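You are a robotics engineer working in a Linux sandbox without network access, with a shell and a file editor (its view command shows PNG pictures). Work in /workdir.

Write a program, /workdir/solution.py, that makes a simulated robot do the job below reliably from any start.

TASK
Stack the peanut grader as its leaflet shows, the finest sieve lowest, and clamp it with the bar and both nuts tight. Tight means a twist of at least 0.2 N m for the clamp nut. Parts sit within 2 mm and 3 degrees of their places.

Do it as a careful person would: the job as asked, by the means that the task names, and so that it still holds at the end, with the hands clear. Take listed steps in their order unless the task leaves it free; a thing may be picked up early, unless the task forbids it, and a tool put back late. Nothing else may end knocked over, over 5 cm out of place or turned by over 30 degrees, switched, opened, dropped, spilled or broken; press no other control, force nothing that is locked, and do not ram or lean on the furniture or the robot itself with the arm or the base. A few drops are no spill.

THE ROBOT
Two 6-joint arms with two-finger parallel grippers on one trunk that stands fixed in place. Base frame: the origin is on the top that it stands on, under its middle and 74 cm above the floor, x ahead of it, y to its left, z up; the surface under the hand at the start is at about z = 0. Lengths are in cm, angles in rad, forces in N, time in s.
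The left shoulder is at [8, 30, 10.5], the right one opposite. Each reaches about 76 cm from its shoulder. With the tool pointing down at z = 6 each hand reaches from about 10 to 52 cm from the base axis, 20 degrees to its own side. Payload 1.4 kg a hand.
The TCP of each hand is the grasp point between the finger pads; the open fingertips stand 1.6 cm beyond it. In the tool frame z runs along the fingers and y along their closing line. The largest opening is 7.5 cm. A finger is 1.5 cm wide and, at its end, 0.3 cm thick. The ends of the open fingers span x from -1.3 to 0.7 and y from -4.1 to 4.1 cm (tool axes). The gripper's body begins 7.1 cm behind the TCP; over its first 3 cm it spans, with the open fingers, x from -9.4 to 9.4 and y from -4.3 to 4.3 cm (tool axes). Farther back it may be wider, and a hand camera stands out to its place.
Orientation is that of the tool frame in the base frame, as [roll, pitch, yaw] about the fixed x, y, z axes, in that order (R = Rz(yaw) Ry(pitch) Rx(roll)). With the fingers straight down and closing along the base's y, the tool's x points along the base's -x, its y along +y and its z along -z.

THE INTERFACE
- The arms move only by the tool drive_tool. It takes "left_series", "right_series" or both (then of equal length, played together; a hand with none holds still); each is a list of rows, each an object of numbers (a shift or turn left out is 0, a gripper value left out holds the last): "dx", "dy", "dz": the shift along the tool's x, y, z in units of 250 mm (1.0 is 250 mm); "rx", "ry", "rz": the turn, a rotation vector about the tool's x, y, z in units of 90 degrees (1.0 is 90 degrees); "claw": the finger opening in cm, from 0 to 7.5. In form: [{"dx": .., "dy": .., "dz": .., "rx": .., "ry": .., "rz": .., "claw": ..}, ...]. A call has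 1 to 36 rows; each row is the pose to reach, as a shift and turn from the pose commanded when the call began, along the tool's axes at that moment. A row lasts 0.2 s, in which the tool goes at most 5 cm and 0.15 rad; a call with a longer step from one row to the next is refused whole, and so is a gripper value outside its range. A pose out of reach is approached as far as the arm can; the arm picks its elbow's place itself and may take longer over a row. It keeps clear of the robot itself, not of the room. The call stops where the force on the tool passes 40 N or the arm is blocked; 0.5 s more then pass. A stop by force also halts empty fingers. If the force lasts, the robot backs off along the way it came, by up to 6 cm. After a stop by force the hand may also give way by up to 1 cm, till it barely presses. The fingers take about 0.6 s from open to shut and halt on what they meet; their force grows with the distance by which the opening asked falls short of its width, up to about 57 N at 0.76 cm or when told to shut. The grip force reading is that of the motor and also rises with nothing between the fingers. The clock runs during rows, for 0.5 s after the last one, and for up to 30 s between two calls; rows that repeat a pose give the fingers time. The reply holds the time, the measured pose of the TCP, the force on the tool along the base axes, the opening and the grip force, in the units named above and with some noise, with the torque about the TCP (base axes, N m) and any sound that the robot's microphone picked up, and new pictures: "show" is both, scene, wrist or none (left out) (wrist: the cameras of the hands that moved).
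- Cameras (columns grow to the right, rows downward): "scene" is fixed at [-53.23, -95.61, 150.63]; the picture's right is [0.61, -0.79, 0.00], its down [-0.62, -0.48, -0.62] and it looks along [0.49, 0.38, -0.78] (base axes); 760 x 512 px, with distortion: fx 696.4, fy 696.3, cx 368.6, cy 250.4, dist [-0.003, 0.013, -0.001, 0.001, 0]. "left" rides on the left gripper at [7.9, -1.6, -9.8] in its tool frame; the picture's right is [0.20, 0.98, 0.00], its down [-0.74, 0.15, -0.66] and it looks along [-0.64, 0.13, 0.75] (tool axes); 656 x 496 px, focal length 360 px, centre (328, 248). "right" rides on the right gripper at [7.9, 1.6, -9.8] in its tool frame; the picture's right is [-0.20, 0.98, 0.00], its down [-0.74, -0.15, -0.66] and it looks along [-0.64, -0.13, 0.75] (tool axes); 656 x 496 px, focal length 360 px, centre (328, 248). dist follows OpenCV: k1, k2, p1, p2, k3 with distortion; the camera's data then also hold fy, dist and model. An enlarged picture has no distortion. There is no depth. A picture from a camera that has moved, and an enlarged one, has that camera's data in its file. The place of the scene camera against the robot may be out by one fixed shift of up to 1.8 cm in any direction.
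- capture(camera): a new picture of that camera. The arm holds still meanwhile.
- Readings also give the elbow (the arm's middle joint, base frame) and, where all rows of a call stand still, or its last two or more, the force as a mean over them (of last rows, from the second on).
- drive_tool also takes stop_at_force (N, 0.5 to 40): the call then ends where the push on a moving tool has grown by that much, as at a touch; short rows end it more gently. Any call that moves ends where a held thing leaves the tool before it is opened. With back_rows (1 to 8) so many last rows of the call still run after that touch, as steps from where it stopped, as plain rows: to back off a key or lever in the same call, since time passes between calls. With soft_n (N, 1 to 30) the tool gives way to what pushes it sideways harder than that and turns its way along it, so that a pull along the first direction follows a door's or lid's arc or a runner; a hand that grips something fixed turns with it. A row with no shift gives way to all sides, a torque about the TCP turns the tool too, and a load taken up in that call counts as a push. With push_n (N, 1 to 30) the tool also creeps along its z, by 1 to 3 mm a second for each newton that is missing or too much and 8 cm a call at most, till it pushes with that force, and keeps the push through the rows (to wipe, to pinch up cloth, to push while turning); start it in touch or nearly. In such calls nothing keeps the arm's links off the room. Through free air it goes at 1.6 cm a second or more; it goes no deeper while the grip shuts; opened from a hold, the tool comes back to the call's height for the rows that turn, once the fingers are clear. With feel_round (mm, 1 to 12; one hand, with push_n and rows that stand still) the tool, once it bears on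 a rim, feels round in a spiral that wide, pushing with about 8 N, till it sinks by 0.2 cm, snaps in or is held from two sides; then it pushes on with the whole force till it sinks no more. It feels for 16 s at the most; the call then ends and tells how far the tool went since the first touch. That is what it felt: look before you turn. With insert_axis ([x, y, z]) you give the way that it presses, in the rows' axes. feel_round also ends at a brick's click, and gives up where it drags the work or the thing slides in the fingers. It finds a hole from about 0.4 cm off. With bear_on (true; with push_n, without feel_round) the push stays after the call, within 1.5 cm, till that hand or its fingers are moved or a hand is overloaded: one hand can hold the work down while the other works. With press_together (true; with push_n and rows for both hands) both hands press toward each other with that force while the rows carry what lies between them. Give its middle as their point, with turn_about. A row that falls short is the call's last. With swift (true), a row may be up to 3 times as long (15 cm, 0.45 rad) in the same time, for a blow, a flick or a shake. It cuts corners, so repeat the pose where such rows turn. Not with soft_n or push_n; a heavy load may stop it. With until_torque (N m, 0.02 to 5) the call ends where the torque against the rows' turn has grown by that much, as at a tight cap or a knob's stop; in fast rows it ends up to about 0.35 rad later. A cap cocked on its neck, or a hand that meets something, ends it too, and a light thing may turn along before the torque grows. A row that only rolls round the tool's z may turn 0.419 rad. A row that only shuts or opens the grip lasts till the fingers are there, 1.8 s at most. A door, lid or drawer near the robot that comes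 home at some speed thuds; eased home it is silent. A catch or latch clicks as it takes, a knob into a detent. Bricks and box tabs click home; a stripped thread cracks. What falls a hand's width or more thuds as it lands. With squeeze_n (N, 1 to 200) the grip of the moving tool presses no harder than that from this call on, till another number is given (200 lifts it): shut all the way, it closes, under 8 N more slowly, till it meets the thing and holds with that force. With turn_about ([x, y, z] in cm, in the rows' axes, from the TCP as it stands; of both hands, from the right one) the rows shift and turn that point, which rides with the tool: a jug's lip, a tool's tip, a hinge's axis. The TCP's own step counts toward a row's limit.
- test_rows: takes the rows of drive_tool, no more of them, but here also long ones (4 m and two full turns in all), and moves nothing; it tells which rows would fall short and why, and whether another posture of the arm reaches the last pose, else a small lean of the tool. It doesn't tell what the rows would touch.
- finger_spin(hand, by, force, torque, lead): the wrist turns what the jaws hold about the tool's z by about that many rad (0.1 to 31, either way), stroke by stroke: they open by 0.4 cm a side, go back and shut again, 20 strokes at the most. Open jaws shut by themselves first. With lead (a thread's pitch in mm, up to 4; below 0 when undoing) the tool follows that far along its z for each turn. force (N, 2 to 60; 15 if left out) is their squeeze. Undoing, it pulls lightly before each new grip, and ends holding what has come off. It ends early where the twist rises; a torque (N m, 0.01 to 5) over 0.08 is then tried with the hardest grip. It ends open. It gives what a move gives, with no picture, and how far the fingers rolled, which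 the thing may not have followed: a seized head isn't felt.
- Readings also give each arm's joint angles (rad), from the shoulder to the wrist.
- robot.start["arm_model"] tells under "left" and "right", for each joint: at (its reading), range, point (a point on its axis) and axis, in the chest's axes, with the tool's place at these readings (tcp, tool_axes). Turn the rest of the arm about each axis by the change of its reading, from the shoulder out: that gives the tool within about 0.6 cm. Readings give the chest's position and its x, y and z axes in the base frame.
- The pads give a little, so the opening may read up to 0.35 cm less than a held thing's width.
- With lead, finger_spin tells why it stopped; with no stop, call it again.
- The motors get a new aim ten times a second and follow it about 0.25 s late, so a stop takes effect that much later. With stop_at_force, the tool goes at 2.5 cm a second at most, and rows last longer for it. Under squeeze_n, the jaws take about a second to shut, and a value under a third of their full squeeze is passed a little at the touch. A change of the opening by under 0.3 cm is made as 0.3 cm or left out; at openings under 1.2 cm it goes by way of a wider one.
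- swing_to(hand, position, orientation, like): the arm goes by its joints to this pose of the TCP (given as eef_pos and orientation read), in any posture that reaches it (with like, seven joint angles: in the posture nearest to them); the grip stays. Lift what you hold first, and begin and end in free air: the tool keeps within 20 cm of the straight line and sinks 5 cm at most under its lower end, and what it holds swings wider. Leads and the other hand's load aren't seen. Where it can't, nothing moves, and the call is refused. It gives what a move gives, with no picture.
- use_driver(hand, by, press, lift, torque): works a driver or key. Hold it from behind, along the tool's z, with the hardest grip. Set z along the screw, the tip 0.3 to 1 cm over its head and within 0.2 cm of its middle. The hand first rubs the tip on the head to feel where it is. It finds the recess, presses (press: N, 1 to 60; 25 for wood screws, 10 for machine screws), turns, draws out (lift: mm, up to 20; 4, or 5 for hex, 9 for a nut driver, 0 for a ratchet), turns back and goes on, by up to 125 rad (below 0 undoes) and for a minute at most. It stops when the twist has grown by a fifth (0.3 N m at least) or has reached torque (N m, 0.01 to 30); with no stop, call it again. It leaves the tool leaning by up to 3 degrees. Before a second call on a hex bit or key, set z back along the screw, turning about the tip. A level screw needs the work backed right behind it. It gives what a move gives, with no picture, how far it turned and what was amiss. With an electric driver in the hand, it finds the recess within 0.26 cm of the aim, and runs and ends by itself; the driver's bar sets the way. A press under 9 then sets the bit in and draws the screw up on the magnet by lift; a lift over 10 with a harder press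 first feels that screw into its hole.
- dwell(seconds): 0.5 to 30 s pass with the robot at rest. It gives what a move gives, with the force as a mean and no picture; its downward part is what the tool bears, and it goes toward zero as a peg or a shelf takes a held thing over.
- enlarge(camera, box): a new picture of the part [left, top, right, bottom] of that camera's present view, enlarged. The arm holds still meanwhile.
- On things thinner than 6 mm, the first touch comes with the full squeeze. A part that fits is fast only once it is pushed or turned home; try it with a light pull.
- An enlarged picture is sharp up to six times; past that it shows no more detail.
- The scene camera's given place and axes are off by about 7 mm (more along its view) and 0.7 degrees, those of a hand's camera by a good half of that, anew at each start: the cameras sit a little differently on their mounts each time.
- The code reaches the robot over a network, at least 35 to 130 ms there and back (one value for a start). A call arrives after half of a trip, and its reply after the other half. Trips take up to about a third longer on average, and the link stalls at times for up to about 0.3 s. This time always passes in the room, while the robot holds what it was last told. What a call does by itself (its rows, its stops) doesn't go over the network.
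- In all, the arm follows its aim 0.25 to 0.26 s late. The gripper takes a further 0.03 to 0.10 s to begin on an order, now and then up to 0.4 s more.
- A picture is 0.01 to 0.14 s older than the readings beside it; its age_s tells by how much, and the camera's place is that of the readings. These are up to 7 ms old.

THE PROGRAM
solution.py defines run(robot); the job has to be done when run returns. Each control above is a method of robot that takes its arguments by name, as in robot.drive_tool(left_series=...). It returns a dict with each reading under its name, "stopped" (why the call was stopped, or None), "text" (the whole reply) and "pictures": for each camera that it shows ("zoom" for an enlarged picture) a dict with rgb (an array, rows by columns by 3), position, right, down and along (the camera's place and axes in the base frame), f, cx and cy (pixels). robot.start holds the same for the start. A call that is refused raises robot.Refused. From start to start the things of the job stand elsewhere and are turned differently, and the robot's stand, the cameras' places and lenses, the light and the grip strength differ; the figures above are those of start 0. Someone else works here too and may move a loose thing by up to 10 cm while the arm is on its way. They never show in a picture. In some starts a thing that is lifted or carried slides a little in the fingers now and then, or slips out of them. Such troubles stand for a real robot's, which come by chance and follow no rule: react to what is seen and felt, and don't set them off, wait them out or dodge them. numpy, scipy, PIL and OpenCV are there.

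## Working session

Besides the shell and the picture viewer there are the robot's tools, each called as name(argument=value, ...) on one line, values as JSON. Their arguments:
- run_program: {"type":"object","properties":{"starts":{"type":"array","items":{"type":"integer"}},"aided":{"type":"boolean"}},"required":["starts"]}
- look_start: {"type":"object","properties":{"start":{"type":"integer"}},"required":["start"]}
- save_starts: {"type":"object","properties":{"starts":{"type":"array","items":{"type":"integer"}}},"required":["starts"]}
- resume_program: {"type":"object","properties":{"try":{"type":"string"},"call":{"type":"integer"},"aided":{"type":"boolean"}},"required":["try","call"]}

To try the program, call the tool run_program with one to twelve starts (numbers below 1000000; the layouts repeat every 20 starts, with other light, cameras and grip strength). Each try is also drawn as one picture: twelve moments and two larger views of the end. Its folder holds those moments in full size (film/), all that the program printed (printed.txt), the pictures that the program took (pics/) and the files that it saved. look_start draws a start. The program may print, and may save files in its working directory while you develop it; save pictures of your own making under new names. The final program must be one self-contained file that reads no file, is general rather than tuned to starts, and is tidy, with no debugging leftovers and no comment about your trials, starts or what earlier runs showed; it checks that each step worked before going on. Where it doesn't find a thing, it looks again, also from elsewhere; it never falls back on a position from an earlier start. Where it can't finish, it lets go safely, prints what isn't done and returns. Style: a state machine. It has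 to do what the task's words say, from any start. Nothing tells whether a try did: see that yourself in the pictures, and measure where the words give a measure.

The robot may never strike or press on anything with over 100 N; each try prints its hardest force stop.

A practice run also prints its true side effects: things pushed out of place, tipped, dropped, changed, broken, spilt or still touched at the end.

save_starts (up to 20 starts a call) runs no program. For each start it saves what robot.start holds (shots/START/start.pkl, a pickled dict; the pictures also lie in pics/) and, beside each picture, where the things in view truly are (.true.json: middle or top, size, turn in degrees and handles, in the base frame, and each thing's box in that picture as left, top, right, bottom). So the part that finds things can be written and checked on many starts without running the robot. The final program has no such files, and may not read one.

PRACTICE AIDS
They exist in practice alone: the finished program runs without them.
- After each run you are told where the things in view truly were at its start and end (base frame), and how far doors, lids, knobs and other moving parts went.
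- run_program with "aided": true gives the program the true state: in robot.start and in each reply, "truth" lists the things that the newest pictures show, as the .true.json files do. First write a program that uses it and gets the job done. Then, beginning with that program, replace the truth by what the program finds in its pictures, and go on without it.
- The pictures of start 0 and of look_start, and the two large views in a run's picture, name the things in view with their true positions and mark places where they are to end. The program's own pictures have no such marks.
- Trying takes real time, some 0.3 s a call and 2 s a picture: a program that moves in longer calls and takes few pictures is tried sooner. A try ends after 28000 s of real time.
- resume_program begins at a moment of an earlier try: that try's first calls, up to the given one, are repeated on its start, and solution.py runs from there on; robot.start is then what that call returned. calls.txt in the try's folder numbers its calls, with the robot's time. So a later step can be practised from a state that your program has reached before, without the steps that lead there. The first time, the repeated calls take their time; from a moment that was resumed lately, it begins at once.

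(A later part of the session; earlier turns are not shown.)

View /workdir/view/sc2.png

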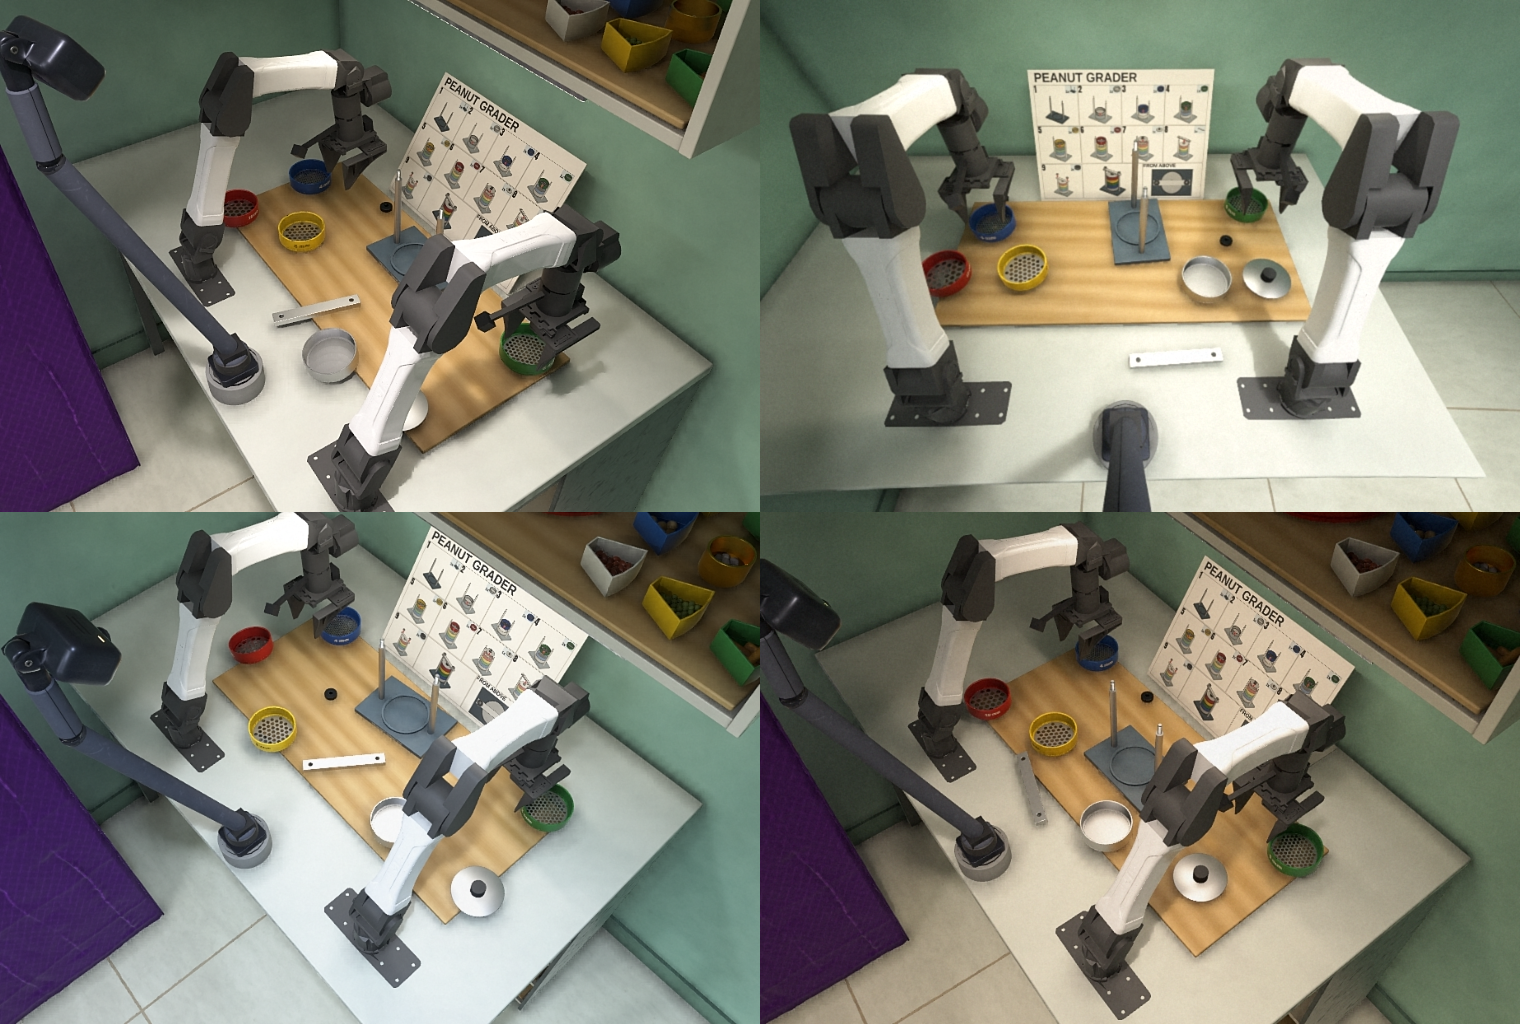

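View /workdir/view/sc3.png

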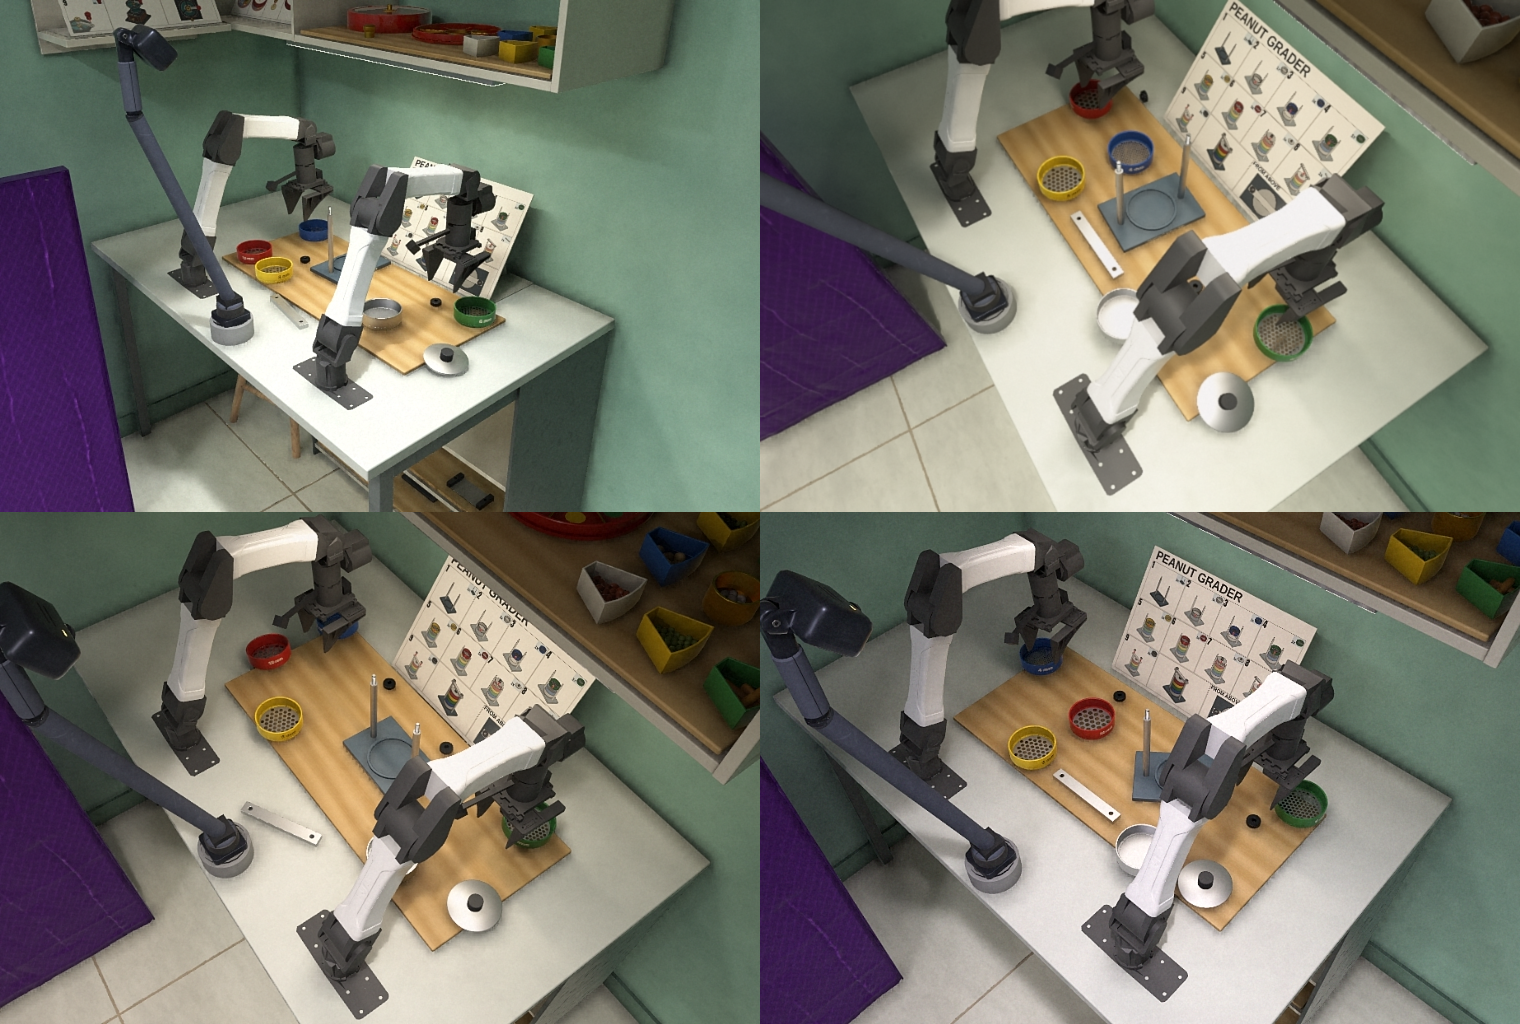

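View /workdir/view/sc4.png

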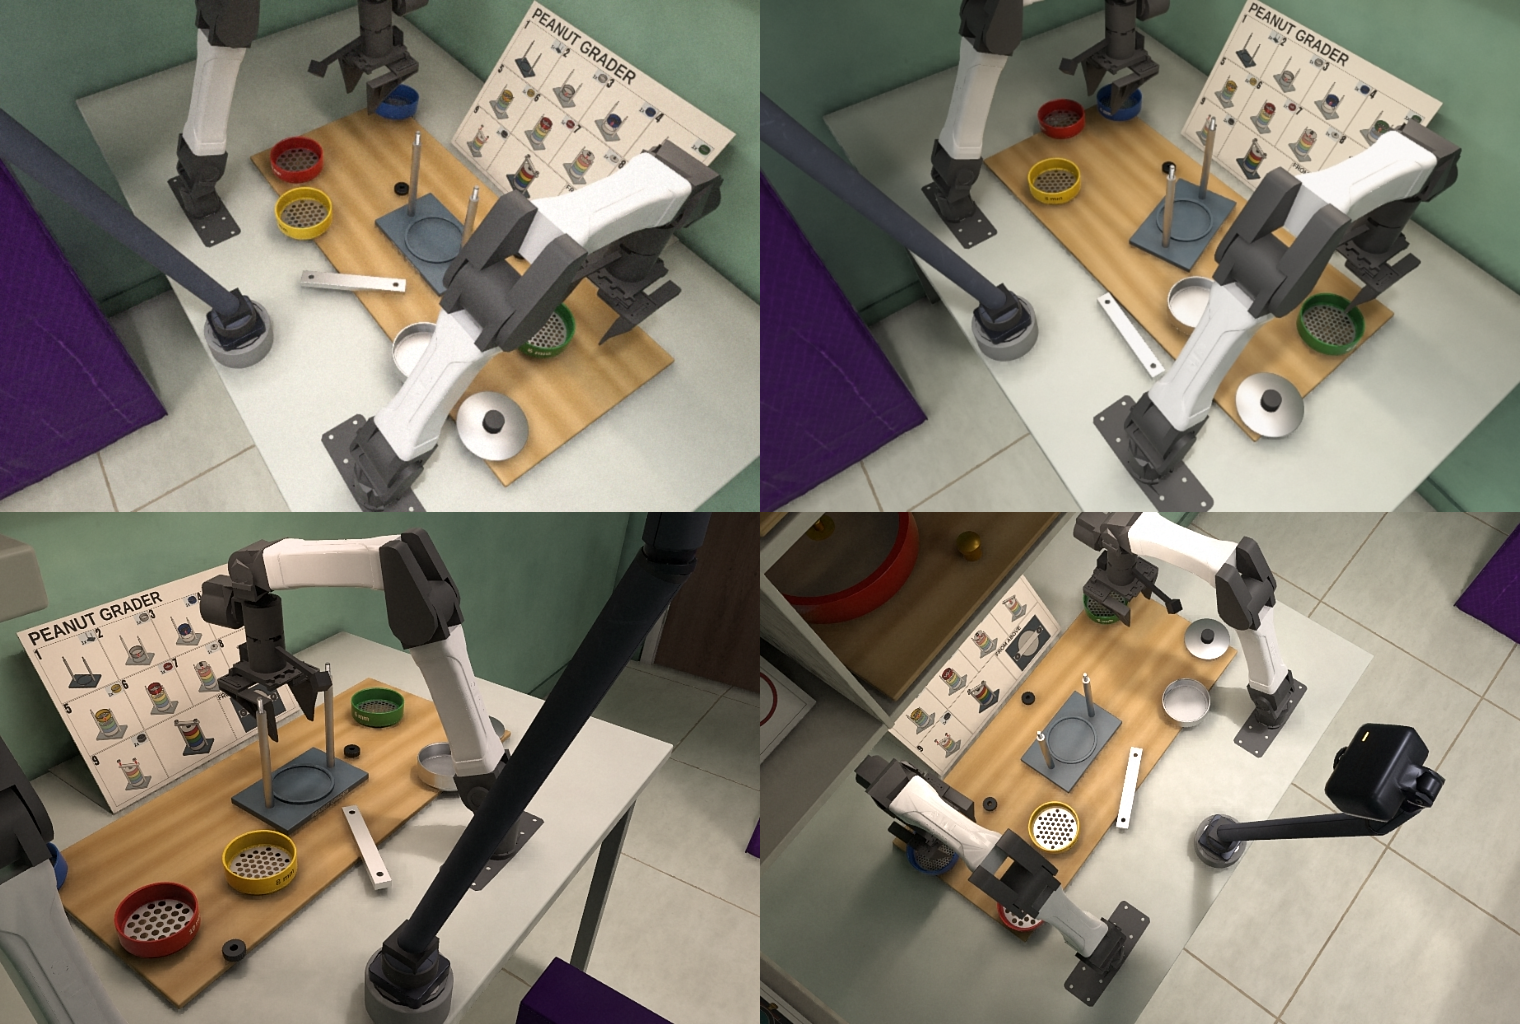

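```bash
cd /workdir; python3 -c "
import json,pickle,numpy as np
for i in range(20):
    T=json.load(open(f'shots/{i}/pics/000_scene.true.json'))['things']
    print(i,'; '.join(f\"{t['name']} {t['centre']} t{t['tilt']} {t['foot_top_z']}\" for t in T if (t['tilt']>0 or t['foot_top_z'][0]<1) and 'peanut' not in t['name']))
"
```

```text
0 
1 clamp bar [11.4, -4.2, 0.6] t0 [0.0, 1.2]
2 yellow sieve [19.3, 0.8, 2.8] t15 [-0.1, 5.7]
3 clamp bar [15.6, -38.7, 0.6] t0 [0.0, 1.2]
4 clamp bar [19.8, -4.2, 1.8] t10 [0.0, 3.6]
5 
6 blue sieve [52.2, 35.7, 2.7] t9 [-0.1, 5.5]; clamp bar [13.7, 4.8, 0.6] t0 [0.0, 1.2]
7 grader lid [26.7, -33.1, 2.5] t15 [-0.6, 5.6]
8 catch pan [16.2, -5.9, 2.5] t11 [-0.3, 5.3]
9 clamp bar [13.0, -9.5, 0.6] t0 [0.0, 1.2]; clamp nut [54.7, 30.8, 1.3] t65 [-0.5, 3.1]
10 red sieve [30.9, 39.1, 2.7] t13 [-0.4, 5.8]
11 clamp bar [15.5, 8.2, 1.4] t11 [0.0, 2.7]
12 grader lid [28.8, -41.4, 2.2] t10 [-0.4, 4.7]; clamp bar [15.6, -0.4, 0.6] t0 [0.0, 1.2]
13 grader lid [27.2, -38.0, 2.4] t13 [-0.5, 5.3]; clamp nut [54.3, 31.1, 1.4] t90 [-0.1, 2.9]
14 blue sieve [51.0, 37.9, 2.6] t12 [-0.4, 5.6]; red sieve [32.7, 39.0, 2.7] t14 [-0.3, 5.7]; clamp bar [11.8, -0.4, 0.6] t0 [0.0, 1.2]
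15 
16 blue sieve [51.4, 33.5, 2.8] t10 [-0.1, 5.7]
17 clamp bar [15.7, -12.2, 0.6] t0 [0.0, 1.2]
18 blue sieve [50.2, 18.3, 2.5] t11 [-0.4, 5.4]
19 
```

```bash
cd /workdir; cat > solution.py <<'EOF'
import numpy as np, os, sys
def run(robot):
    print(os.getcwd(), os.listdir('.'), sys.path, __name__, os.path.exists('/workdir/shots'))
    print([a for a in dir(robot)])
    r=robot.enlarge(camera='scene', box=[260,60,465,210]); print(r['text']); print({k:v for k,v in r['pictures']['zoom'].items() if k!='rgb'}, r['pictures']['zoom']['rgb'].shape)
    r=robot.enlarge(camera='scene', box=[330,150,450,205]); print({k:v for k,v in r['pictures']['zoom'].items() if k!='rgb'}, r['pictures']['zoom']['rgb'].shape)
    r=robot.test_rows(right_series=[dict(dz=-0.04*i) for i in range(1,15)]); print(r)
    r=robot.drive_tool(right_series=[dict(dz=-0.04*i) for i in range(1,4)],show='wrist'); print(r['text']); print(r.keys())
    r=robot.dwell(seconds=1); print(r['text'])
    r=robot.drive_tool(right_series=[dict(dz=0.04*i) for i in range(1,4)],show='wrist'); print(r['text'])
    r=robot.swing_to(hand='right',position=[30,-20,25],orientation=[3.14,0.6,-2.4]); print(r['text'])
    r=robot.capture(camera='right'); print(r.keys(), r['text'])
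    r=robot.enlarge(camera='right', box=[200,100,400,250]); print({k:v for k,v in r['pictures']['zoom'].items() if k!='rgb'}, r['pictures']['zoom']['rgb'].shape)
    r=robot.capture(camera='scene')
    print(r.get('truth'))
EOF
```

```text
(no output)
```

run_program(starts=[9], aided=true)

```text
start 9: the program ran to its end; ended at 5 s after 10 calls; force stops 0; side effects: none; picture: runs/002_start9/film.png
truly, at the start (base frame, cm): grader stand middle [43.3, -3.4, 11.4], turned 5.0 degrees; catch pan middle [28.5, -17.0, 2.9], turned -90.0 degrees; blue sieve middle [45.0, 30.5, 2.9], turned -90.0 degrees; green sieve middle [50.2, -30.4, 2.9], turned 28.0 degrees; yellow sieve middle [32.1, 21.2, 2.9], turned -169.0 degrees; red sieve middle [30.8, 37.4, 2.9], turned -173.0 degrees; grader lid middle [29.4, -30.4, 2.6], turned 36.0 degrees; clamp bar middle [13.0, -9.5, 0.6], turned -87.0 degrees; clamp nut middle [54.7, 30.8, 1.3], turned 149.0 degrees; clamp nut middle [39.5, -23.7, 1.9], turned 9.0 degrees; peanut grader board middle [37.0, 0.0, 0.6], turned -90.0 degrees; peanut grader leaflet middle [64.2, 0.0, 13.3], turned -90.0 degrees
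truly, at the end (base frame, cm): grader stand middle [43.3, -3.4, 11.4], turned 5.0 degrees; catch pan middle [28.5, -17.0, 2.9], turned -90.0 degrees; blue sieve middle [45.0, 30.5, 2.9], turned -90.0 degrees; green sieve middle [50.2, -30.4, 2.9], turned 28.0 degrees; yellow sieve middle [32.1, 21.2, 2.9], turned -169.0 degrees; red sieve middle [30.8, 37.4, 2.9], turned -173.0 degrees; grader lid middle [29.4, -30.4, 2.6], turned 36.0 degrees; clamp bar middle [13.0, -9.5, 0.6], turned -87.0 degrees; clamp nut middle [54.7, 30.8, 1.3], turned 149.0 degrees; clamp nut middle [39.5, -23.7, 1.9], turned 9.0 degrees; peanut grader board middle [37.0, 0.0, 0.6], turned -90.0 degrees; peanut grader leaflet middle [64.2, 0.0, 13.3], turned -90.0 degrees
, 0.04, 0.0]
left_opening: 7.51
left_grasp_force: 0.1
left_joint angles: [0.01, 0.433, 0.0, 1.37, 1.333, 1.552, 0.016]
left_elbow: [19.11, 29.9, 34.5]
right_eef_pos: [29.27, -20.65, 25.45]
right_orientation: [3.135, 0.585, -2.451]
right_wrist_force: [0.2, -0.5, 2.6]
right_wrist_torque: [-0.08, 0.11, -0.07]
right_opening: 7.51
right_grasp_force: 0.2
right_joint angles: [0.293, -0.304, 0.0, 1.6, 1.297, 1.349, -0.339]
right_elbow: [0.4, -31.68, 35.72]
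chest position: [-0.01, -0.0, 10.49]
chest axes: [[1.0, -0.0001, 0.0], [0.0001, 1.0, 0.0], [0.0, 0.0, 1.0]]
head pan, tilt: [-0.009, 0.941]
dict_keys(['stopped', 'text', 'taken', 'truth', 'pictures']) taken
{'position': array([ 19.24, -27.06,  29.09]), 'right': array([-0.505 ,  0.8552,  0.1166]), 'down': array([0.2946, 0.0439, 0.9546]), 'along': array([ 0.8113,  0.5165, -0.2741]), 'f': 1181.3, 'cx': 419.8, 'cy': 487.4, 'age_s': 0.039} (496, 656, 3)
[{'name': 'grader stand', 'centre': [43.3, -3.4, 11.4], 'size': [19.0, 12.5, 20.3], 'yaw': 5.0, 'tilt': 0, 'foot_top_z': [1.2, 21.5]}, {'name': 'catch pan', 'centre': [28.5, -17.0, 2.9], 'size': [10.0, 10.0, 3.4], 'yaw': -90.0, 'tilt': 0, 'foot_top_z': [1.2, 4.6]}, {'name': 'blue sieve', 'centre': [45.0, 30.5, 2.9], 'size': [10.0, 10.0, 3.4], 'yaw': -90.0, 'tilt': 0, 'foot_top_z': [1.2, 4.6]}, {'name': 'green sieve', 'centre': [50.2, -30.4, 2.9], 'size': [10.0, 10.0, 3.4], 'yaw': 28.0, 'tilt': 0, 'foot_top_z': [1.2, 4.6]}, {'name': 'yellow sieve', 'centre': [32.1, 21.2, 2.9], 'size': [10.0, 10.0, 3.4], 'yaw': -169.0, 'tilt': 0, 'foot_top_z': [1.2, 4.6]}, {'name': 'red sieve', 'centre': [30.8, 37.4, 2.9], 'size': [10.0, 10.0, 3.4], 'yaw': -173.0, 'tilt': 0, 'foot_top_z': [1.2, 4.6]}, {'name': 'grader lid', 'centre': [29.4, -30.4, 2.6], 'size': [10.0, 10.0, 2.8], 'yaw': 36.0, 'tilt': 0, 'foot_top_z': [1.2, 4.0]}, {'name': 'clamp bar', 'centre': [13.0, -9.5, 0.6], 'size': [17.2, 2.4, 1.2], 'yaw': -87.0, 'tilt': 0, 'foot_top_z': [0.0, 1.2]}, {'name': 'clamp nut', 'centre': [54.7, 30.8, 1.3], 'size': [2.8, 2.8, 1.4], 'yaw': 149.0, 'tilt': 65, 'foot_top_z': [-0.5, 3.1]}, {'name': 'clamp nut', 'centre': [39.5, -23.7, 1.9], 'size': [2.8, 2.8, 1.4], 'yaw': 9.0, 'tilt': 0, 'foot_top_z': [1.2, 2.6]}, {'name': 'peanut grader board', 'centre':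 [37.0, 0.0, 0.6], 'size': [76.0, 34.0, 1.2], 'yaw': -90.0, 'tilt': 0, 'foot_top_z': [0.0, 1.2]}, {'name': 'peanut grader leaflet', 'centre': [64.2, 0.0, 13.3], 'size': [42.0, 19.3, 26.5], 'yaw': -90.0, 'tilt': 0, 'foot_top_z': [0.0, 26.5]}]
```

```bash
cd /workdir; ls -R runs/002_start9 | head -60; cat runs/002_start9/calls.txt; grep -v '^left_\|^chest' runs/002_start9/printed.txt | cut -c1-900 | head -70
```

```text
runs/002_start9:
calls.txt
film
film.png
pics
printed.txt
solution.py

runs/002_start9/film:
00_0s.png
01_0s.png
02_5s.png
03_5s.png
04_5s.png
05_5s.png
06_5s.png
07_5s.png
08_5s.png
09_5s.png
10_5s.png
11_5s.png

runs/002_start9/pics:
000_left.json
000_left.png
000_right.json
000_right.png
000_scene.json
000_scene.png
001_zoom.json
001_zoom.png
002_zoom.json
002_zoom.png
004_right.json
004_right.png
006_right.json
006_right.png
009_right.json
009_right.png
010_zoom.json
010_zoom.png
011_scene.json
011_scene.png
1 0.1 s enlarge
2 0.1 s enlarge
3 0.2 s test_rows
4 1.3 s drive_tool
5 2.9 s dwell
6 4.0 s drive_tool
7 5.3 s swing_to
8 5.3 s capture
9 5.4 s enlarge
10 5.4 s capture
['Refused', '__class__', '__delattr__', '__dict__', '__dir__', '__doc__', '__eq__', '__firstlineno__', '__format__', '__ge__', '__getattr__', '__getattribute__', '__getstate__', '__gt__', '__hash__', '__init__', '__init_subclass__', '__le__', '__lt__', '__module__', '__ne__', '__new__', '__reduce__', '__reduce_ex__', '__repr__', '__setattr__', '__sizeof__', '__static_attributes__', '__str__', '__subclasshook__', '__weakref__', '_answer', '_n', 'start']
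3.41 times; it has an f, cx and cy of its own
{'position': array([-7.13, -0.07, 61.5 ]), 'right': array([-0.0085, -1.    ,  0.    ]), 'down': array([-0.8076,  0.0069, -0.5897]), 'along': array([ 0.5897, -0.005 , -0.8076]), 'f': 1139.6, 'cx': 401.0, 'cy': 648.6, 'age_s': 0.028} (511, 760, 3)
{'position': array([-7.13, -0.07, 61.5 ]), 'right': array([-0.0085, -1.    ,  0.    ]), 'down': array([-0.8076,  0.0069, -0.5897]), 'along': array([ 0.5897, -0.005 , -0.8076]), 'f': 2115.5, 'cx': 244.7, 'cy': 717.0, 'age_s': 0.041} (511, 760, 3)
{'stopped': None, 'text': 'right hand would fall short: row 4, 5, 6, 7, 8, 9, 10, 11, 12, 13, 14 (row 4: joint 4 at its end (1 is at the shoulder); short by 1.0 cm and 0.0 rad; no clear posture reaches the last pose from here; it does with the tool turned by [0.0, -0.524, 0.0] rad about the base axes)', 'right hand would fall short': 'row 4, 5, 6, 7, 8, 9, 10, 11, 12, 13, 14 (row 4: joint 4 at its end (1 is at the shoulder); short by 1.0 cm and 0.0 rad; no clear posture reaches the last pose from here; it does with the tool turned by [0.0, -0.524, 0.0] rad about the base axes)', 'truth': [{'name': 'grader stand', 'centre': [43.3, -3.4, 11.4], 'size': [19.0, 12.5, 20.3], 'yaw': 5.0, 'tilt': 0, 'foot_top_z': [1.2, 21.5]}, {'name': 'catch pan', 'centre': [28.5, -17.0, 2.9], 'size': [10.0, 10.0, 3.4], 'yaw': -90.0, 'tilt': 0, 'foot_top_z': [1.2, 4.6]}, {'name': 'blue sieve', 'centre': [45.0,
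t: 1.3
right_eef_pos: [40.3, -29.26, 15.14]
right_orientation: [3.124, 0.023, 3.135]
right_wrist_force: [-7.3, -0.7, -4.4]
right_wrist_torque: [0.0, -0.12, -0.03]
right_opening: 7.51
right_grasp_force: 0.1
right_joint angles: [0.01, 0.447, 0.0, 1.168, 1.504, 1.555, 0.017]
right_elbow: [19.41, -29.82, 34.28]
right joints allow a turn about the tool's z of: [2.094, -2.094]
head pan, tilt: [-0.009, 0.941]
dict_keys(['stopped', 'text', 't', 'left_eef_pos', 'left_orientation', 'left_wrist_force', 'left_wrist_torque', 'left_opening', 'left_grasp_force', 'left_joint angles', 'left_elbow', 'right_eef_pos', 'right_orientation', 'right_wrist_force', 'right_wrist_torque', 'right_opening', 'right_grasp_force', 'right_joint angles', 'right_elbow', "right joints allow a turn about the tool's z of", 'chest position', 'chest axes', 'head pan, tilt', 'truth', 'pictures'])
t: 2.9
right_eef_pos: [40.07, -29.29, 15.18]
right_orientation: [3.126, 0.014, 3.135]
right_wrist_force: [-8.4, 0.9, -4.8]
right_mean force: [-7.86, 0.29, -4.43]
right_wrist_torque: [0.0, -0.1, -0.04]
right_opening: 7.51
right_grasp_force: 0.1
right_joint angles: [0.01, 0.447, 0.0, 1.168, 1.513, 1.555, 0.017]
right_elbow: [19.43, -29.89, 34.29]
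head pan, tilt: [-0.009, 0.941]
t: 4.0
right_eef_pos: [39.57, -29.25, 12.65]
right_orientation: [3.126, -0.023, 3.136]
right_wrist_force: [4.5, 0.0, 3.7]
right_wrist_torque: [0.0, 0.13, 0.05]
right_opening: 7.51
right_grasp_force: 0.1
right_joint angles: [0.012, 0.447, 0.0, 1.274, 1.443, 1.555, 0.017]
right_elbow: [19.39, -29.8, 34.32]
right joints allow a turn about the tool's z of: [2.094, -2.094]
head pan, tilt: [-0.009, 0.941]
t: 5.3
right_eef_pos: [29.27, -20.65, 25.45]
right_orientation: [3.135, 0.585, -2.451]
right_wrist_force: [0.2, -0.5, 2.6]
right_wrist_torque: [-0.08, 0.11, -0.07]
right_opening: 7.51
right_grasp_force: 0.2
right_joint angles: [0.293, -0.304, 0.0, 1.6, 1.297, 1.349, -0.339]
right_elbow: [0.4, -31.68, 35.72]
head pan, tilt: [-0.009, 0.941]
dict_keys(['stopped', 'text', 'taken', 'truth', 'pictures']) taken
{'position': array([ 19.24, -27.06,  29.09]), 'right': array([-0.505 ,  0.8552,  0.1166]), 'down': array([0.2946, 0.0439, 0.9546]), 'along': array([ 0.8113,  0.5165, -0.2741]), 'f': 1181.3, 'cx': 419.8, 'cy': 487.4, 'age_s': 0.039} (496, 656, 3)
[{'name': 'grader stand', 'centre': [43.3, -3.4, 11.4], 'size': [19.0, 12.5, 20.3], 'yaw': 5.0, 'tilt': 0, 'foot_top_z': [1.2, 21.5]}, {'name': 'catch pan', 'centre': [28.5, -17.0, 2.9], 'size': [10.0, 10.0, 3.4], 'yaw': -90.0, 'tilt': 0, 'foot_top_z': [1.2, 4.6]}, {'name': 'blue sieve', 'centre': [45.0, 30.5, 2.9], 'size': [10.0, 10.0, 3.4], 'yaw': -90.0, 'tilt': 0, 'foot_top_z': [1.2, 4.6]}, {'name': 'green sieve', 'centre': [50.2, -30.4, 2.9], 'size': [10.0, 10.0, 3.4], 'yaw': 28.0, 'tilt': 0, 'foot_top_z': [1.2, 4.6]}, {'name': 'yellow sieve', 'centre': [32.1, 21.2, 2.9], 'size': [10.0, 10.0, 3.4], 'yaw': -169.0, 'tilt': 0, 'foot_top_z': [1.2, 4.6]}, {'name': 'red sieve', 'centre': [30.8, 37.4, 2.9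], 'size': [10.0, 10.0, 3.4], 'yaw': -173.0, 'tilt': 0, 'foot_top_z': [1.2, 4.6]}, {'name': 'grader lid', 'centre': [29.4, -30.4, 2.6], 'size': [10.0, 10.0, 2.8], 'yaw': 36.0, 'tilt': 0, 'f
```

View /workdir/runs/002_start9/pics/001_zoom.png

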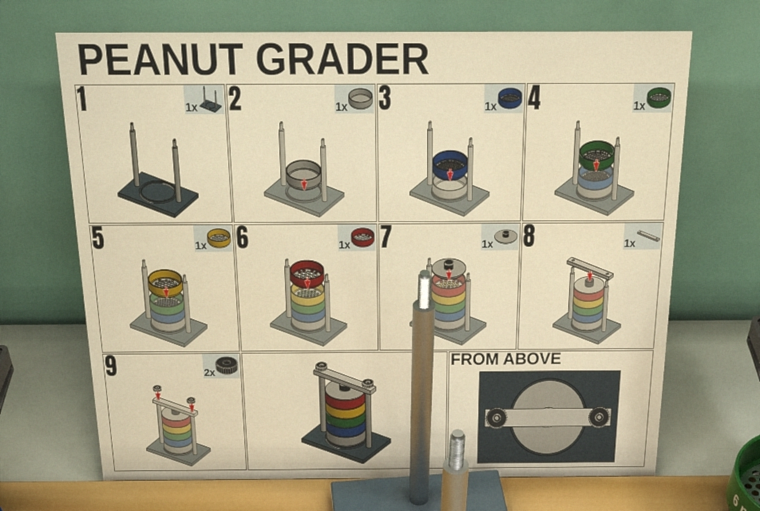

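View /workdir/runs/002_start9/pics/002_zoom.png

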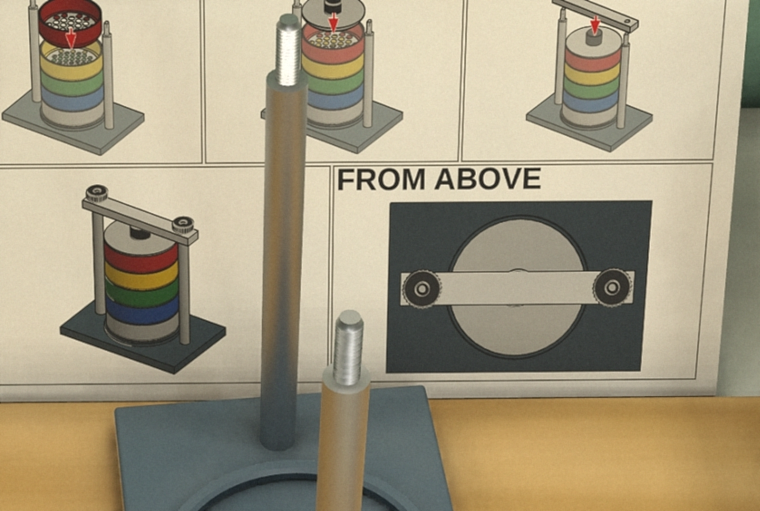

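View /workdir/runs/002_start9/pics/009_right.png

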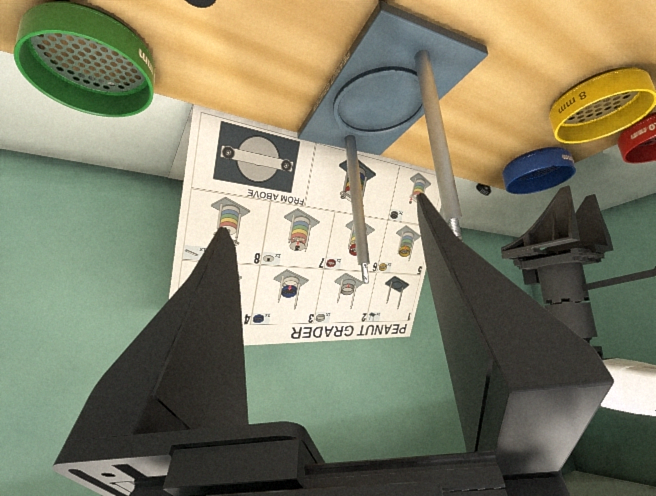

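View /workdir/runs/002_start9/film.png

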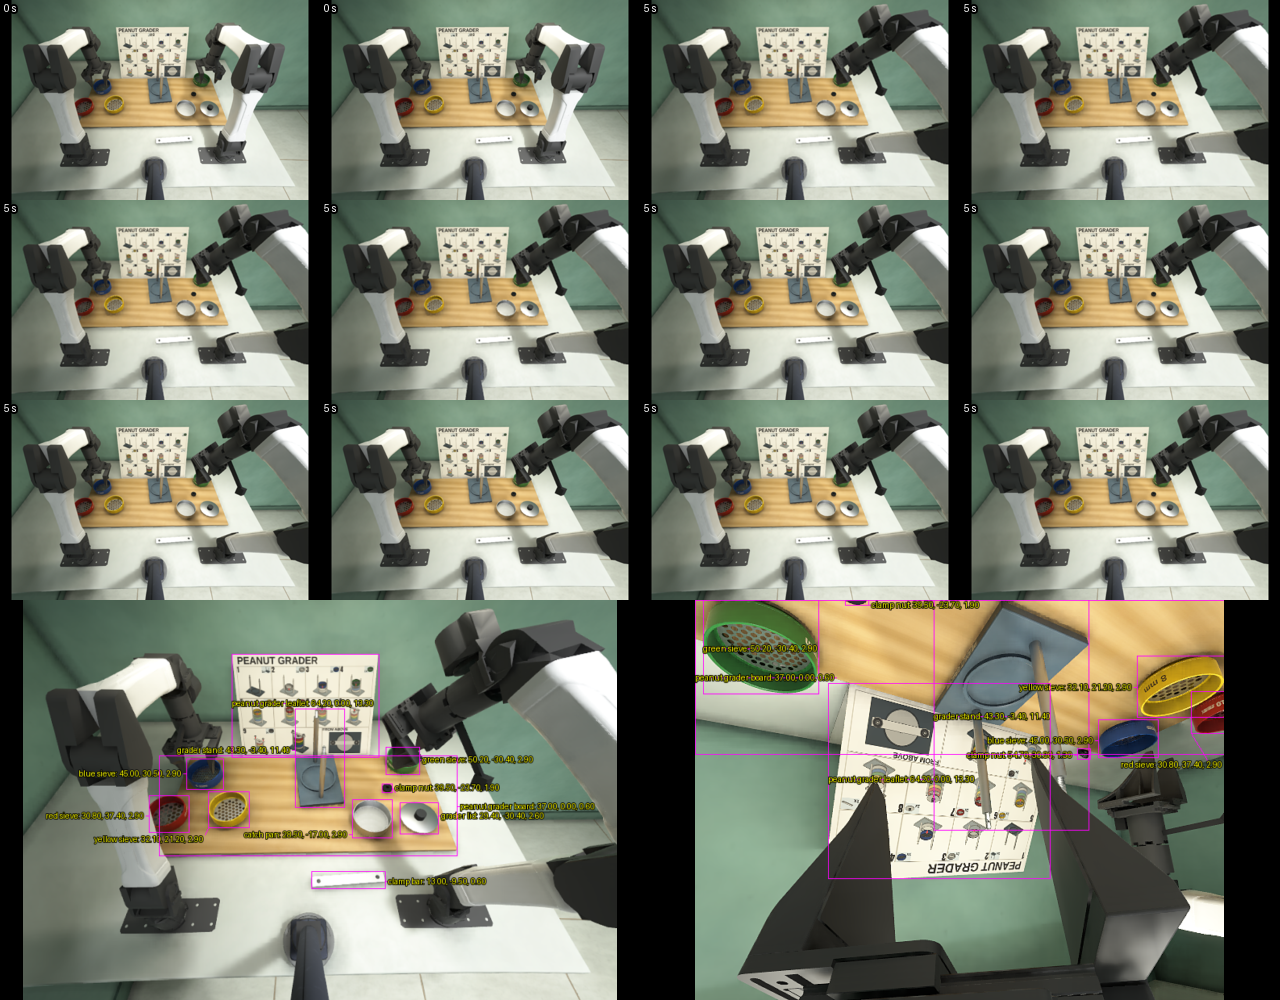

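```bash
mkdir -p /workdir/lib; cd /workdir; python3 -c "
import importlib
for m in ['torch','sklearn','numba','matplotlib','mujoco','skimage','cv2','scipy']:
    try: print(m, importlib.import_module(m).__version__)
    except Exception as e: print(m,'no')
"
cat > lib/kin.py <<'EOF'
import numpy as np
from scipy.spatial.transform import Rotation as Rot
SIDE={'left':1.0,'right':-1.0}
UPPER,FORE,FORE_BEND,WRIST,HAND,OFFSET=26.4,25.224,0.2402,7.4,16.62,4.41
LOW=np.array([-2.583,-1.536,0.035,-1.536,0.035,-2.059]); HIGH=np.array([3.019,2.059,3.054,1.536,3.107,2.059])
DOWN=np.diag([-1.,1.,-1.])
def rx(a): c,s=np.cos(a),np.sin(a); return np.array([[1,0,0],[0,c,-s],[0,s,c]])
def ry(a): c,s=np.cos(a),np.sin(a); return np.array([[c,0,s],[0,1,0],[-s,0,c]])
def rz(a): c,s=np.cos(a),np.sin(a); return np.array([[c,-s,0],[s,c,0],[0,0,1]])
def pose(R,p):
    T=np.eye(4); T[:3,:3]=R; T[:3,3]=p; return T
def inv(T): return pose(T[:3,:3].T,-T[:3,:3].T@T[:3,3])
def rotvec(R): return Rot.from_matrix(R).as_rotvec()
def rotm(v): return Rot.from_rotvec(v).as_matrix()
def chain(hand,q):
    s=-SIDE[hand]
    R1=rz(s*q[0]); base=np.array([6.,30*SIDE[hand],10.5])
    S=base+R1@[2,0,0]
    E=S+UPPER*R1@ry(q[1])[:,2]
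    P=E+FORE*R1@ry(q[1]+q[2]-FORE_BEND)[:,2]
    R4=R1@ry(q[1]+q[2]+q[3]-np.pi)
    W=P-WRIST*R4[:,2]
    R=R4@rx(-s*(q[4]-np.pi/2))@rz(-s*q[5])@DOWN
    T=pose(R,W+HAND*R[:,2]+OFFSET*R[:,0])
    pts=np.array([base,S,E,P,W,W]); axes=np.array([[0,0,s],R1[:,1],R1[:,1],R1[:,1],-s*R4[:,0],s*R[:,2]])
    return T,pts,axes
def fk(hand,q): return chain(hand,q)[0]
def jac(hand,q):
    T,p,a=chain(hand,q)
    return np.vstack([np.cross(a,T[:3,3]-p).T,a.T])
def ik(hand,T):
    s=-SIDE[hand]; R=T[:3,:3]
    W=T[:3,3]-HAND*R[:,2]-OFFSET*R[:,0]-[6.,30*SIDE[hand],10.5]
    a=np.arctan2(W[1],W[0]); M=rz(-a)@R@DOWN
    b=np.arcsin(np.clip(-M[1,2],-1,1)); p=np.arctan2(M[0,2],M[2,2]); c=np.arctan2(M[1,0],M[1,1])
    r=np.hypot(W[0],W[1])-2+WRIST*np.sin(p); z=W[2]+WRIST*np.cos(p)
    k=(r*r+z*z-UPPER**2-FORE**2)/(2*UPPER*FORE)
    if abs(k)>=1: return None
    e=np.arccos(k); q2=np.arctan2(r,z)-np.arctan2(FORE*np.sin(e),UPPER+FORE*k); q3=e+FORE_BEND
    return np.array([s*a,q2,q3,p+np.pi-q2-q3,np.pi/2-s*b,-s*c])
def margin(q): return -9 if q is None else min((q-LOW).min(),(HIGH-q).min())
def lean(az,tilt): return rz(az)@ry(-tilt)@DOWN
def read_q(r,h): return np.delete(np.array(r[h+'_joint angles']),2)
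def read_T(r,h): return pose(Rot.from_euler('xyz',r[h+'_orientation']).as_matrix(),r[h+'_eef_pos'])
def row(D,**k):
    v=rotvec(D[:3,:3])/(np.pi/2); p=D[:3,3]/25
    return dict(dx=float(p[0]),dy=float(p[1]),dz=float(p[2]),rx=float(v[0]),ry=float(v[1]),rz=float(v[2]),**k)
def between(A,B,t):
    return pose(A[:3,:3]@rotm(t*rotvec(A[:3,:3].T@B[:3,:3])),A[:3,3]+t*(B[:3,3]-A[:3,3]))
class Arm:
    def __init__(s,robot,h):
        s.robot,s.h=robot,h; s.r=robot.start; s.cmd=read_T(s.r,h)
    @property
    def q(s): return read_q(s.r,s.h)
    @property
    def T(s): return read_T(s.r,s.h)
    def swing(s,T):
        q=ik(s.h,T)
        s.r=s.robot.swing_to(hand=s.h,position=T[:3,3].tolist(),orientation=Rot.from_matrix(T[:3,:3]).as_euler('xyz').tolist(),like=np.insert(q,2,0).tolist()); s.cmd=T.copy(); return s.r
    def rows(s,Ts,claw=None,**k):
        rows=[row(inv(s.cmd)@T,**({} if claw is None else {'claw':claw})) for T in Ts]
        s.r=s.robot.drive_tool(**{s.h+'_series':rows},**k); s.cmd=Ts[-1].copy(); return s.r
    def line(s,T,step=3.0,turn=0.12,hold=0,**k):
        n=int(max(1,np.ceil(np.linalg.norm(T[:3,3]-s.cmd[:3,3])/step),np.ceil(np.linalg.norm(rotvec(s.cmd[:3,:3].T@T[:3,:3]))/turn)))
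        return s.rows([between(s.cmd,T,(i+1)/n) for i in range(n)]+[T]*hold,**k)
EOF
cd lib; python3 -c "
from kin import *
import pickle
for i in (0,5,18):
  s=pickle.load(open(f'../shots/{i}/start.pkl','rb'))
  for h in SIDE:
    q=np.delete(s['arm_model'][h]['at'],2); T=fk(h,q); print(T[:3,3]-[0,0,10.5]-s['arm_model'][h]['tcp'],np.abs(T[:3,:3].T-s['arm_model'][h]['tool_axes']).max(),np.abs(ik(h,T)-q).max())
print(fk('right',[0.293, -0.304, 1.6, 1.297, 1.349, -0.339]), Rot.from_matrix(fk('right',[0.293, -0.304, 1.6, 1.297, 1.349, -0.339])[:3,:3]).as_euler('xyz'))
print(ik('right',pose(Rot.from_euler('xyz',[3.14,0.6,-2.4]).as_matrix(),[30,-20,25])))
print('min tilt')
for z in (3,6,12,17,22,26):
    o=[]
    for r in (15,20,25,30,35,40,45,50,55,60):
        ok=[t for t in range(-40,90) if margin(ik('right',pose(lean(0,np.radians(t)),[6+r,-30,z])))>0.05]
        o.append(f'{r}:{ok[0]}..{ok[-1]}' if ok else f'{r}:-')
    print(z,' '.join(o))
"
cat > /workdir/solution.py <<'EOF'
import sys,pickle; sys.path.insert(0,'/workdir/lib')
from kin import *
def run(robot):
    np.set_printoptions(precision=3,suppress=True,linewidth=200)
    log=[]
    a=Arm(robot,'right')
    a.line(pose(lean(0,0.3),[36,-30,16]))
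    T0=pose(lean(0.0,0.55),[40,-30,18]); a.swing(T0); q0=ik('right',T0)
    print('q0',q0,a.q-q0)
    for k in range(3):
        a.r=robot.dwell(seconds=2); print('dwell',a.q-q0)
    seq=[0.005*i for i in range(1,13)]+[0.06-0.005*i for i in range(1,25)]+[-0.06+0.01*i for i in range(1,7)]
    for d in seq:
        q=q0+d*np.array([1,1,-1,1,1,1]); a.line(fk('right',q))
        print(f'{d:.3f}',(a.q-q0)*np.array([1,1,-1,1,1,1])*1000,a.r['right_wrist_force'],a.r['right_wrist_torque'],np.round(a.T[:3,3]-fk('right',a.q)[:3,3],2))
EOF
```

```text
torch no
sklearn no
numba no
matplotlib no
mujoco 3.10.0
skimage no
cv2 4.12.0
scipy 1.16.1
[-0.00723275  0.00378033  0.01204299] 0.00014119140120725376 2.220446049250313e-16
[-0.01272747 -0.00280161  0.00410069] 0.00016194778502052077 2.7755575615628914e-16
[-0.01077572  0.0024758   0.01015837] 0.00023221307805726833 6.661338147750939e-16
[-0.00879011 -0.00249049  0.0118825 ] 0.0001262660425547426 6.661338147750939e-16
[-0.00542424 -0.0043884   0.00231692] 0.00011289222686574263 6.661338147750939e-16
[-0.01510632 -0.00491913  0.01412033] 9.5554738430459e-05 4.440892098500626e-16
[[-6.40186013e-01 -6.40947287e-01  4.23495507e-01  2.92755559e+01]
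 [-5.31972013e-01  7.67576447e-01  3.57536257e-01 -2.06535837e+01]
 [-5.54227071e-01  3.60195329e-03 -8.32357724e-01  2.55210477e+01]
 [ 0.00000000e+00  0.00000000e+00  0.00000000e+00  1.00000000e+00]] [ 3.13726527  0.58743409 -2.44825386]
[ 0.29912159 -0.28933886  1.61795947  1.25983796  1.32512854 -0.37290893]
min tilt
3 15:-40..50 20:-40..55 25:-32..59 30:-24..66 35:-17..80 40:-9..82 45:-1..85 50:9..89 55:21..89 60:32..89
6 15:-40..53 20:-33..65 25:-26..65 30:-19..71 35:-13..84 40:-5..87 45:2..89 50:12..89 55:23..89 60:34..89
12 15:-15..60 20:-14..72 25:-11..80 30:-7..83 35:-2..89 40:3..89 45:10..89 50:19..89 55:29..89 60:40..89
17 15:6..68 20:2..79 25:1..89 30:3..89 35:7..89 40:11..89 45:17..89 50:25..89 55:35..89 60:45..89
22 15:22..75 20:16..87 25:14..89 30:14..89 35:16..89 40:20..89 45:25..89 50:33..89 55:42..89 60:52..89
26 15:33..75 20:26..89 25:23..89 30:23..89 35:24..89 40:27..89 45:32..89 50:40..89 55:49..89 60:57..89
```

run_program(starts=[4])

```text
start 4: the program ran to its end; ended at 47 s after 47 calls; force stops 0; side effects: none; picture: runs/003_start4/film.png
truly, at the start (base frame, cm): grader stand middle [37.0, 0.0, 11.4], turned -90.0 degrees; catch pan middle [20.8, -17.5, 2.9], turned 94.0 degrees; blue sieve middle [51.4, 30.0, 2.9], turned -151.0 degrees; green sieve middle [49.5, -29.6, 2.9], turned -153.0 degrees; yellow sieve middle [21.8, 16.5, 2.9], turned 165.0 degrees; red sieve middle [36.0, 28.2, 2.9], turned -167.0 degrees; grader lid middle [26.7, -35.6, 2.6], turned 82.0 degrees; clamp bar middle [19.8, -4.2, 1.8], turned -43.0 degrees; clamp nut middle [21.9, 30.2, 1.9], turned 135.0 degrees; clamp nut middle [46.2, -16.4, 1.9], turned 38.0 degrees; peanut grader board middle [37.0, 0.0, 0.6], turned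 -90.0 degrees; peanut grader leaflet middle [64.2, 0.0, 13.3], turned -90.0 degrees
truly, at the end (base frame, cm): grader stand middle [37.0, 0.0, 11.4], turned -90.0 degrees; catch pan middle [20.8, -17.5, 2.9], turned 94.0 degrees; blue sieve middle [51.4, 30.0, 2.9], turned -151.0 degrees; green sieve middle [49.5, -29.6, 2.9], turned -153.0 degrees; yellow sieve middle [21.8, 16.5, 2.9], turned 165.0 degrees; red sieve middle [36.0, 28.2, 2.9], turned -167.0 degrees; grader lid middle [26.7, -35.6, 2.6], turned 82.0 degrees; clamp bar middle [19.8, -4.2, 1.8], turned -43.0 degrees; clamp nut middle [21.9, 30.2, 1.9], turned 135.0 degrees; clamp nut middle [46.2, -16.4, 1.9], turned 38.0 degrees; peanut grader board middle [37.0, 0.0, 0.6], turned -90.0 degrees; peanut grader leaflet middle [64.2, 0.0, 13.3], turned -90.0 degrees
 [5.2, 1.3, 1.7] [-0.06, 0.05, -0.12] [-0.   -0.01  0.02]
0.015 [24.    40.818 31.047 31.636 33.204 33.   ] [4.3, 1.8, 2.5] [-0.04, 0.06, -0.09] [ 0.03 -0.03  0.08]
0.010 [19.    31.818 26.047 31.636 29.204 23.   ] [6.0, 1.9, 3.2] [-0.02, 0.11, -0.1] [ 0.02 -0.    0.02]
0.005 [17.    29.818 26.047 31.636 28.204 21.   ] [5.7, 1.7, 4.1] [0.0, 0.09, -0.13] [0.   0.03 0.01]
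0.000 [ 7.    20.818 17.047 25.636 17.204 14.   ] [5.2, 1.3, 3.6] [-0.04, 0.13, -0.12] [0.02 0.05 0.04]
-0.005 [ 3.    17.818 14.047 24.636 12.204  9.   ] [6.1, 1.7, 3.8] [-0.05, 0.1, -0.09] [ 0.03 -0.02 -0.03]
-0.010 [-5.    13.818  9.047 18.636  3.204  3.   ] [4.7, 1.3, 4.1] [-0.04, 0.12, -0.11] [-0.01 -0.   -0.03]
-0.015 [-7.    12.818  9.047 17.636  0.204  0.   ] [5.7, 0.4, 3.8] [-0.06, 0.16, -0.1] [0.02 0.02 0.01]
-0.020 [-12.      6.818   3.047  11.636  -3.796  -7.   ] [5.9, 2.3, 4.1] [-0.08, 0.14, -0.12] [-0.    0.02 -0.05]
-0.025 [-14.     -5.182 -10.953  -0.364  -4.796  -9.   ] [5.7, 2.4, 3.7] [-0.01, 0.13, -0.1] [0.03 0.   0.02]
-0.030 [-21.     -5.182 -10.953  -2.364 -11.796 -16.   ] [4.2, 1.6, 3.2] [-0.03, 0.16, -0.09] [0.01 0.   0.  ]
-0.035 [-23.    -14.182 -22.953 -12.364 -13.796 -17.   ] [5.3, 1.4, 4.0] [-0.06, 0.11, -0.08] [ 0.   -0.03  0.02]
-0.040 [-31.    -15.182 -22.953 -14.364 -20.796 -26.   ] [4.4, 0.9, 1.4] [-0.02, 0.09, -0.14] [-0.   -0.    0.01]
-0.045 [-42.    -22.182 -25.953 -17.364 -32.796 -35.   ] [4.9, 0.4, 4.2] [-0.01, 0.11, -0.11] [-0.02  0.03  0.01]
-0.050 [-42.    -26.182 -29.953 -17.364 -32.796 -37.   ] [5.3, 0.9, 2.9] [-0.02, 0.13, -0.09] [0.04 0.01 0.02]
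-0.055 [-51.    -36.182 -41.953 -31.364 -38.796 -38.   ] [5.4, 2.1, 4.5] [-0.03, 0.17, -0.12] [-0.   -0.01  0.05]
-0.060 [-59.    -38.182 -41.953 -33.364 -45.796 -45.   ] [5.0, 1.3, 3.5] [-0.03, 0.14, -0.09] [ 0.02  0.01 -0.05]
-0.050 [-58.    -38.182 -41.953 -33.364 -46.796 -45.   ] [3.6, -0.4, 3.0] [0.01, 0.1, -0.11] [ 0.01  0.01 -0.04]
-0.040 [-52.    -36.182 -41.953 -31.364 -45.796 -45.   ] [0.1, -1.3, 0.8] [-0.01, 0.01, 0.01] [ 0.03 -0.04  0.06]
-0.030 [-45.    -36.182 -41.953 -31.364 -43.796 -44.   ] [-1.2, -1.6, -0.8] [0.01, 0.01, 0.03] [ 0.03 -0.02  0.03]
-0.020 [-37.    -36.182 -39.953 -31.364 -41.796 -42.   ] [-4.3, -2.1, -4.2] [0.06, -0.03, 0.13] [-0.    0.04 -0.04]
-0.010 [-24.    -22.182 -32.953 -29.364 -32.796 -30.   ] [-4.7, -1.2, -4.4] [0.05, -0.11, 0.11] [ 0.03  0.01 -0.01]
0.000 [-16.    -15.182 -25.953 -29.364 -25.796 -19.   ] [-6.5, -1.3, -5.0] [0.0, -0.13, 0.13] [-0.02  0.02 -0.03]
```

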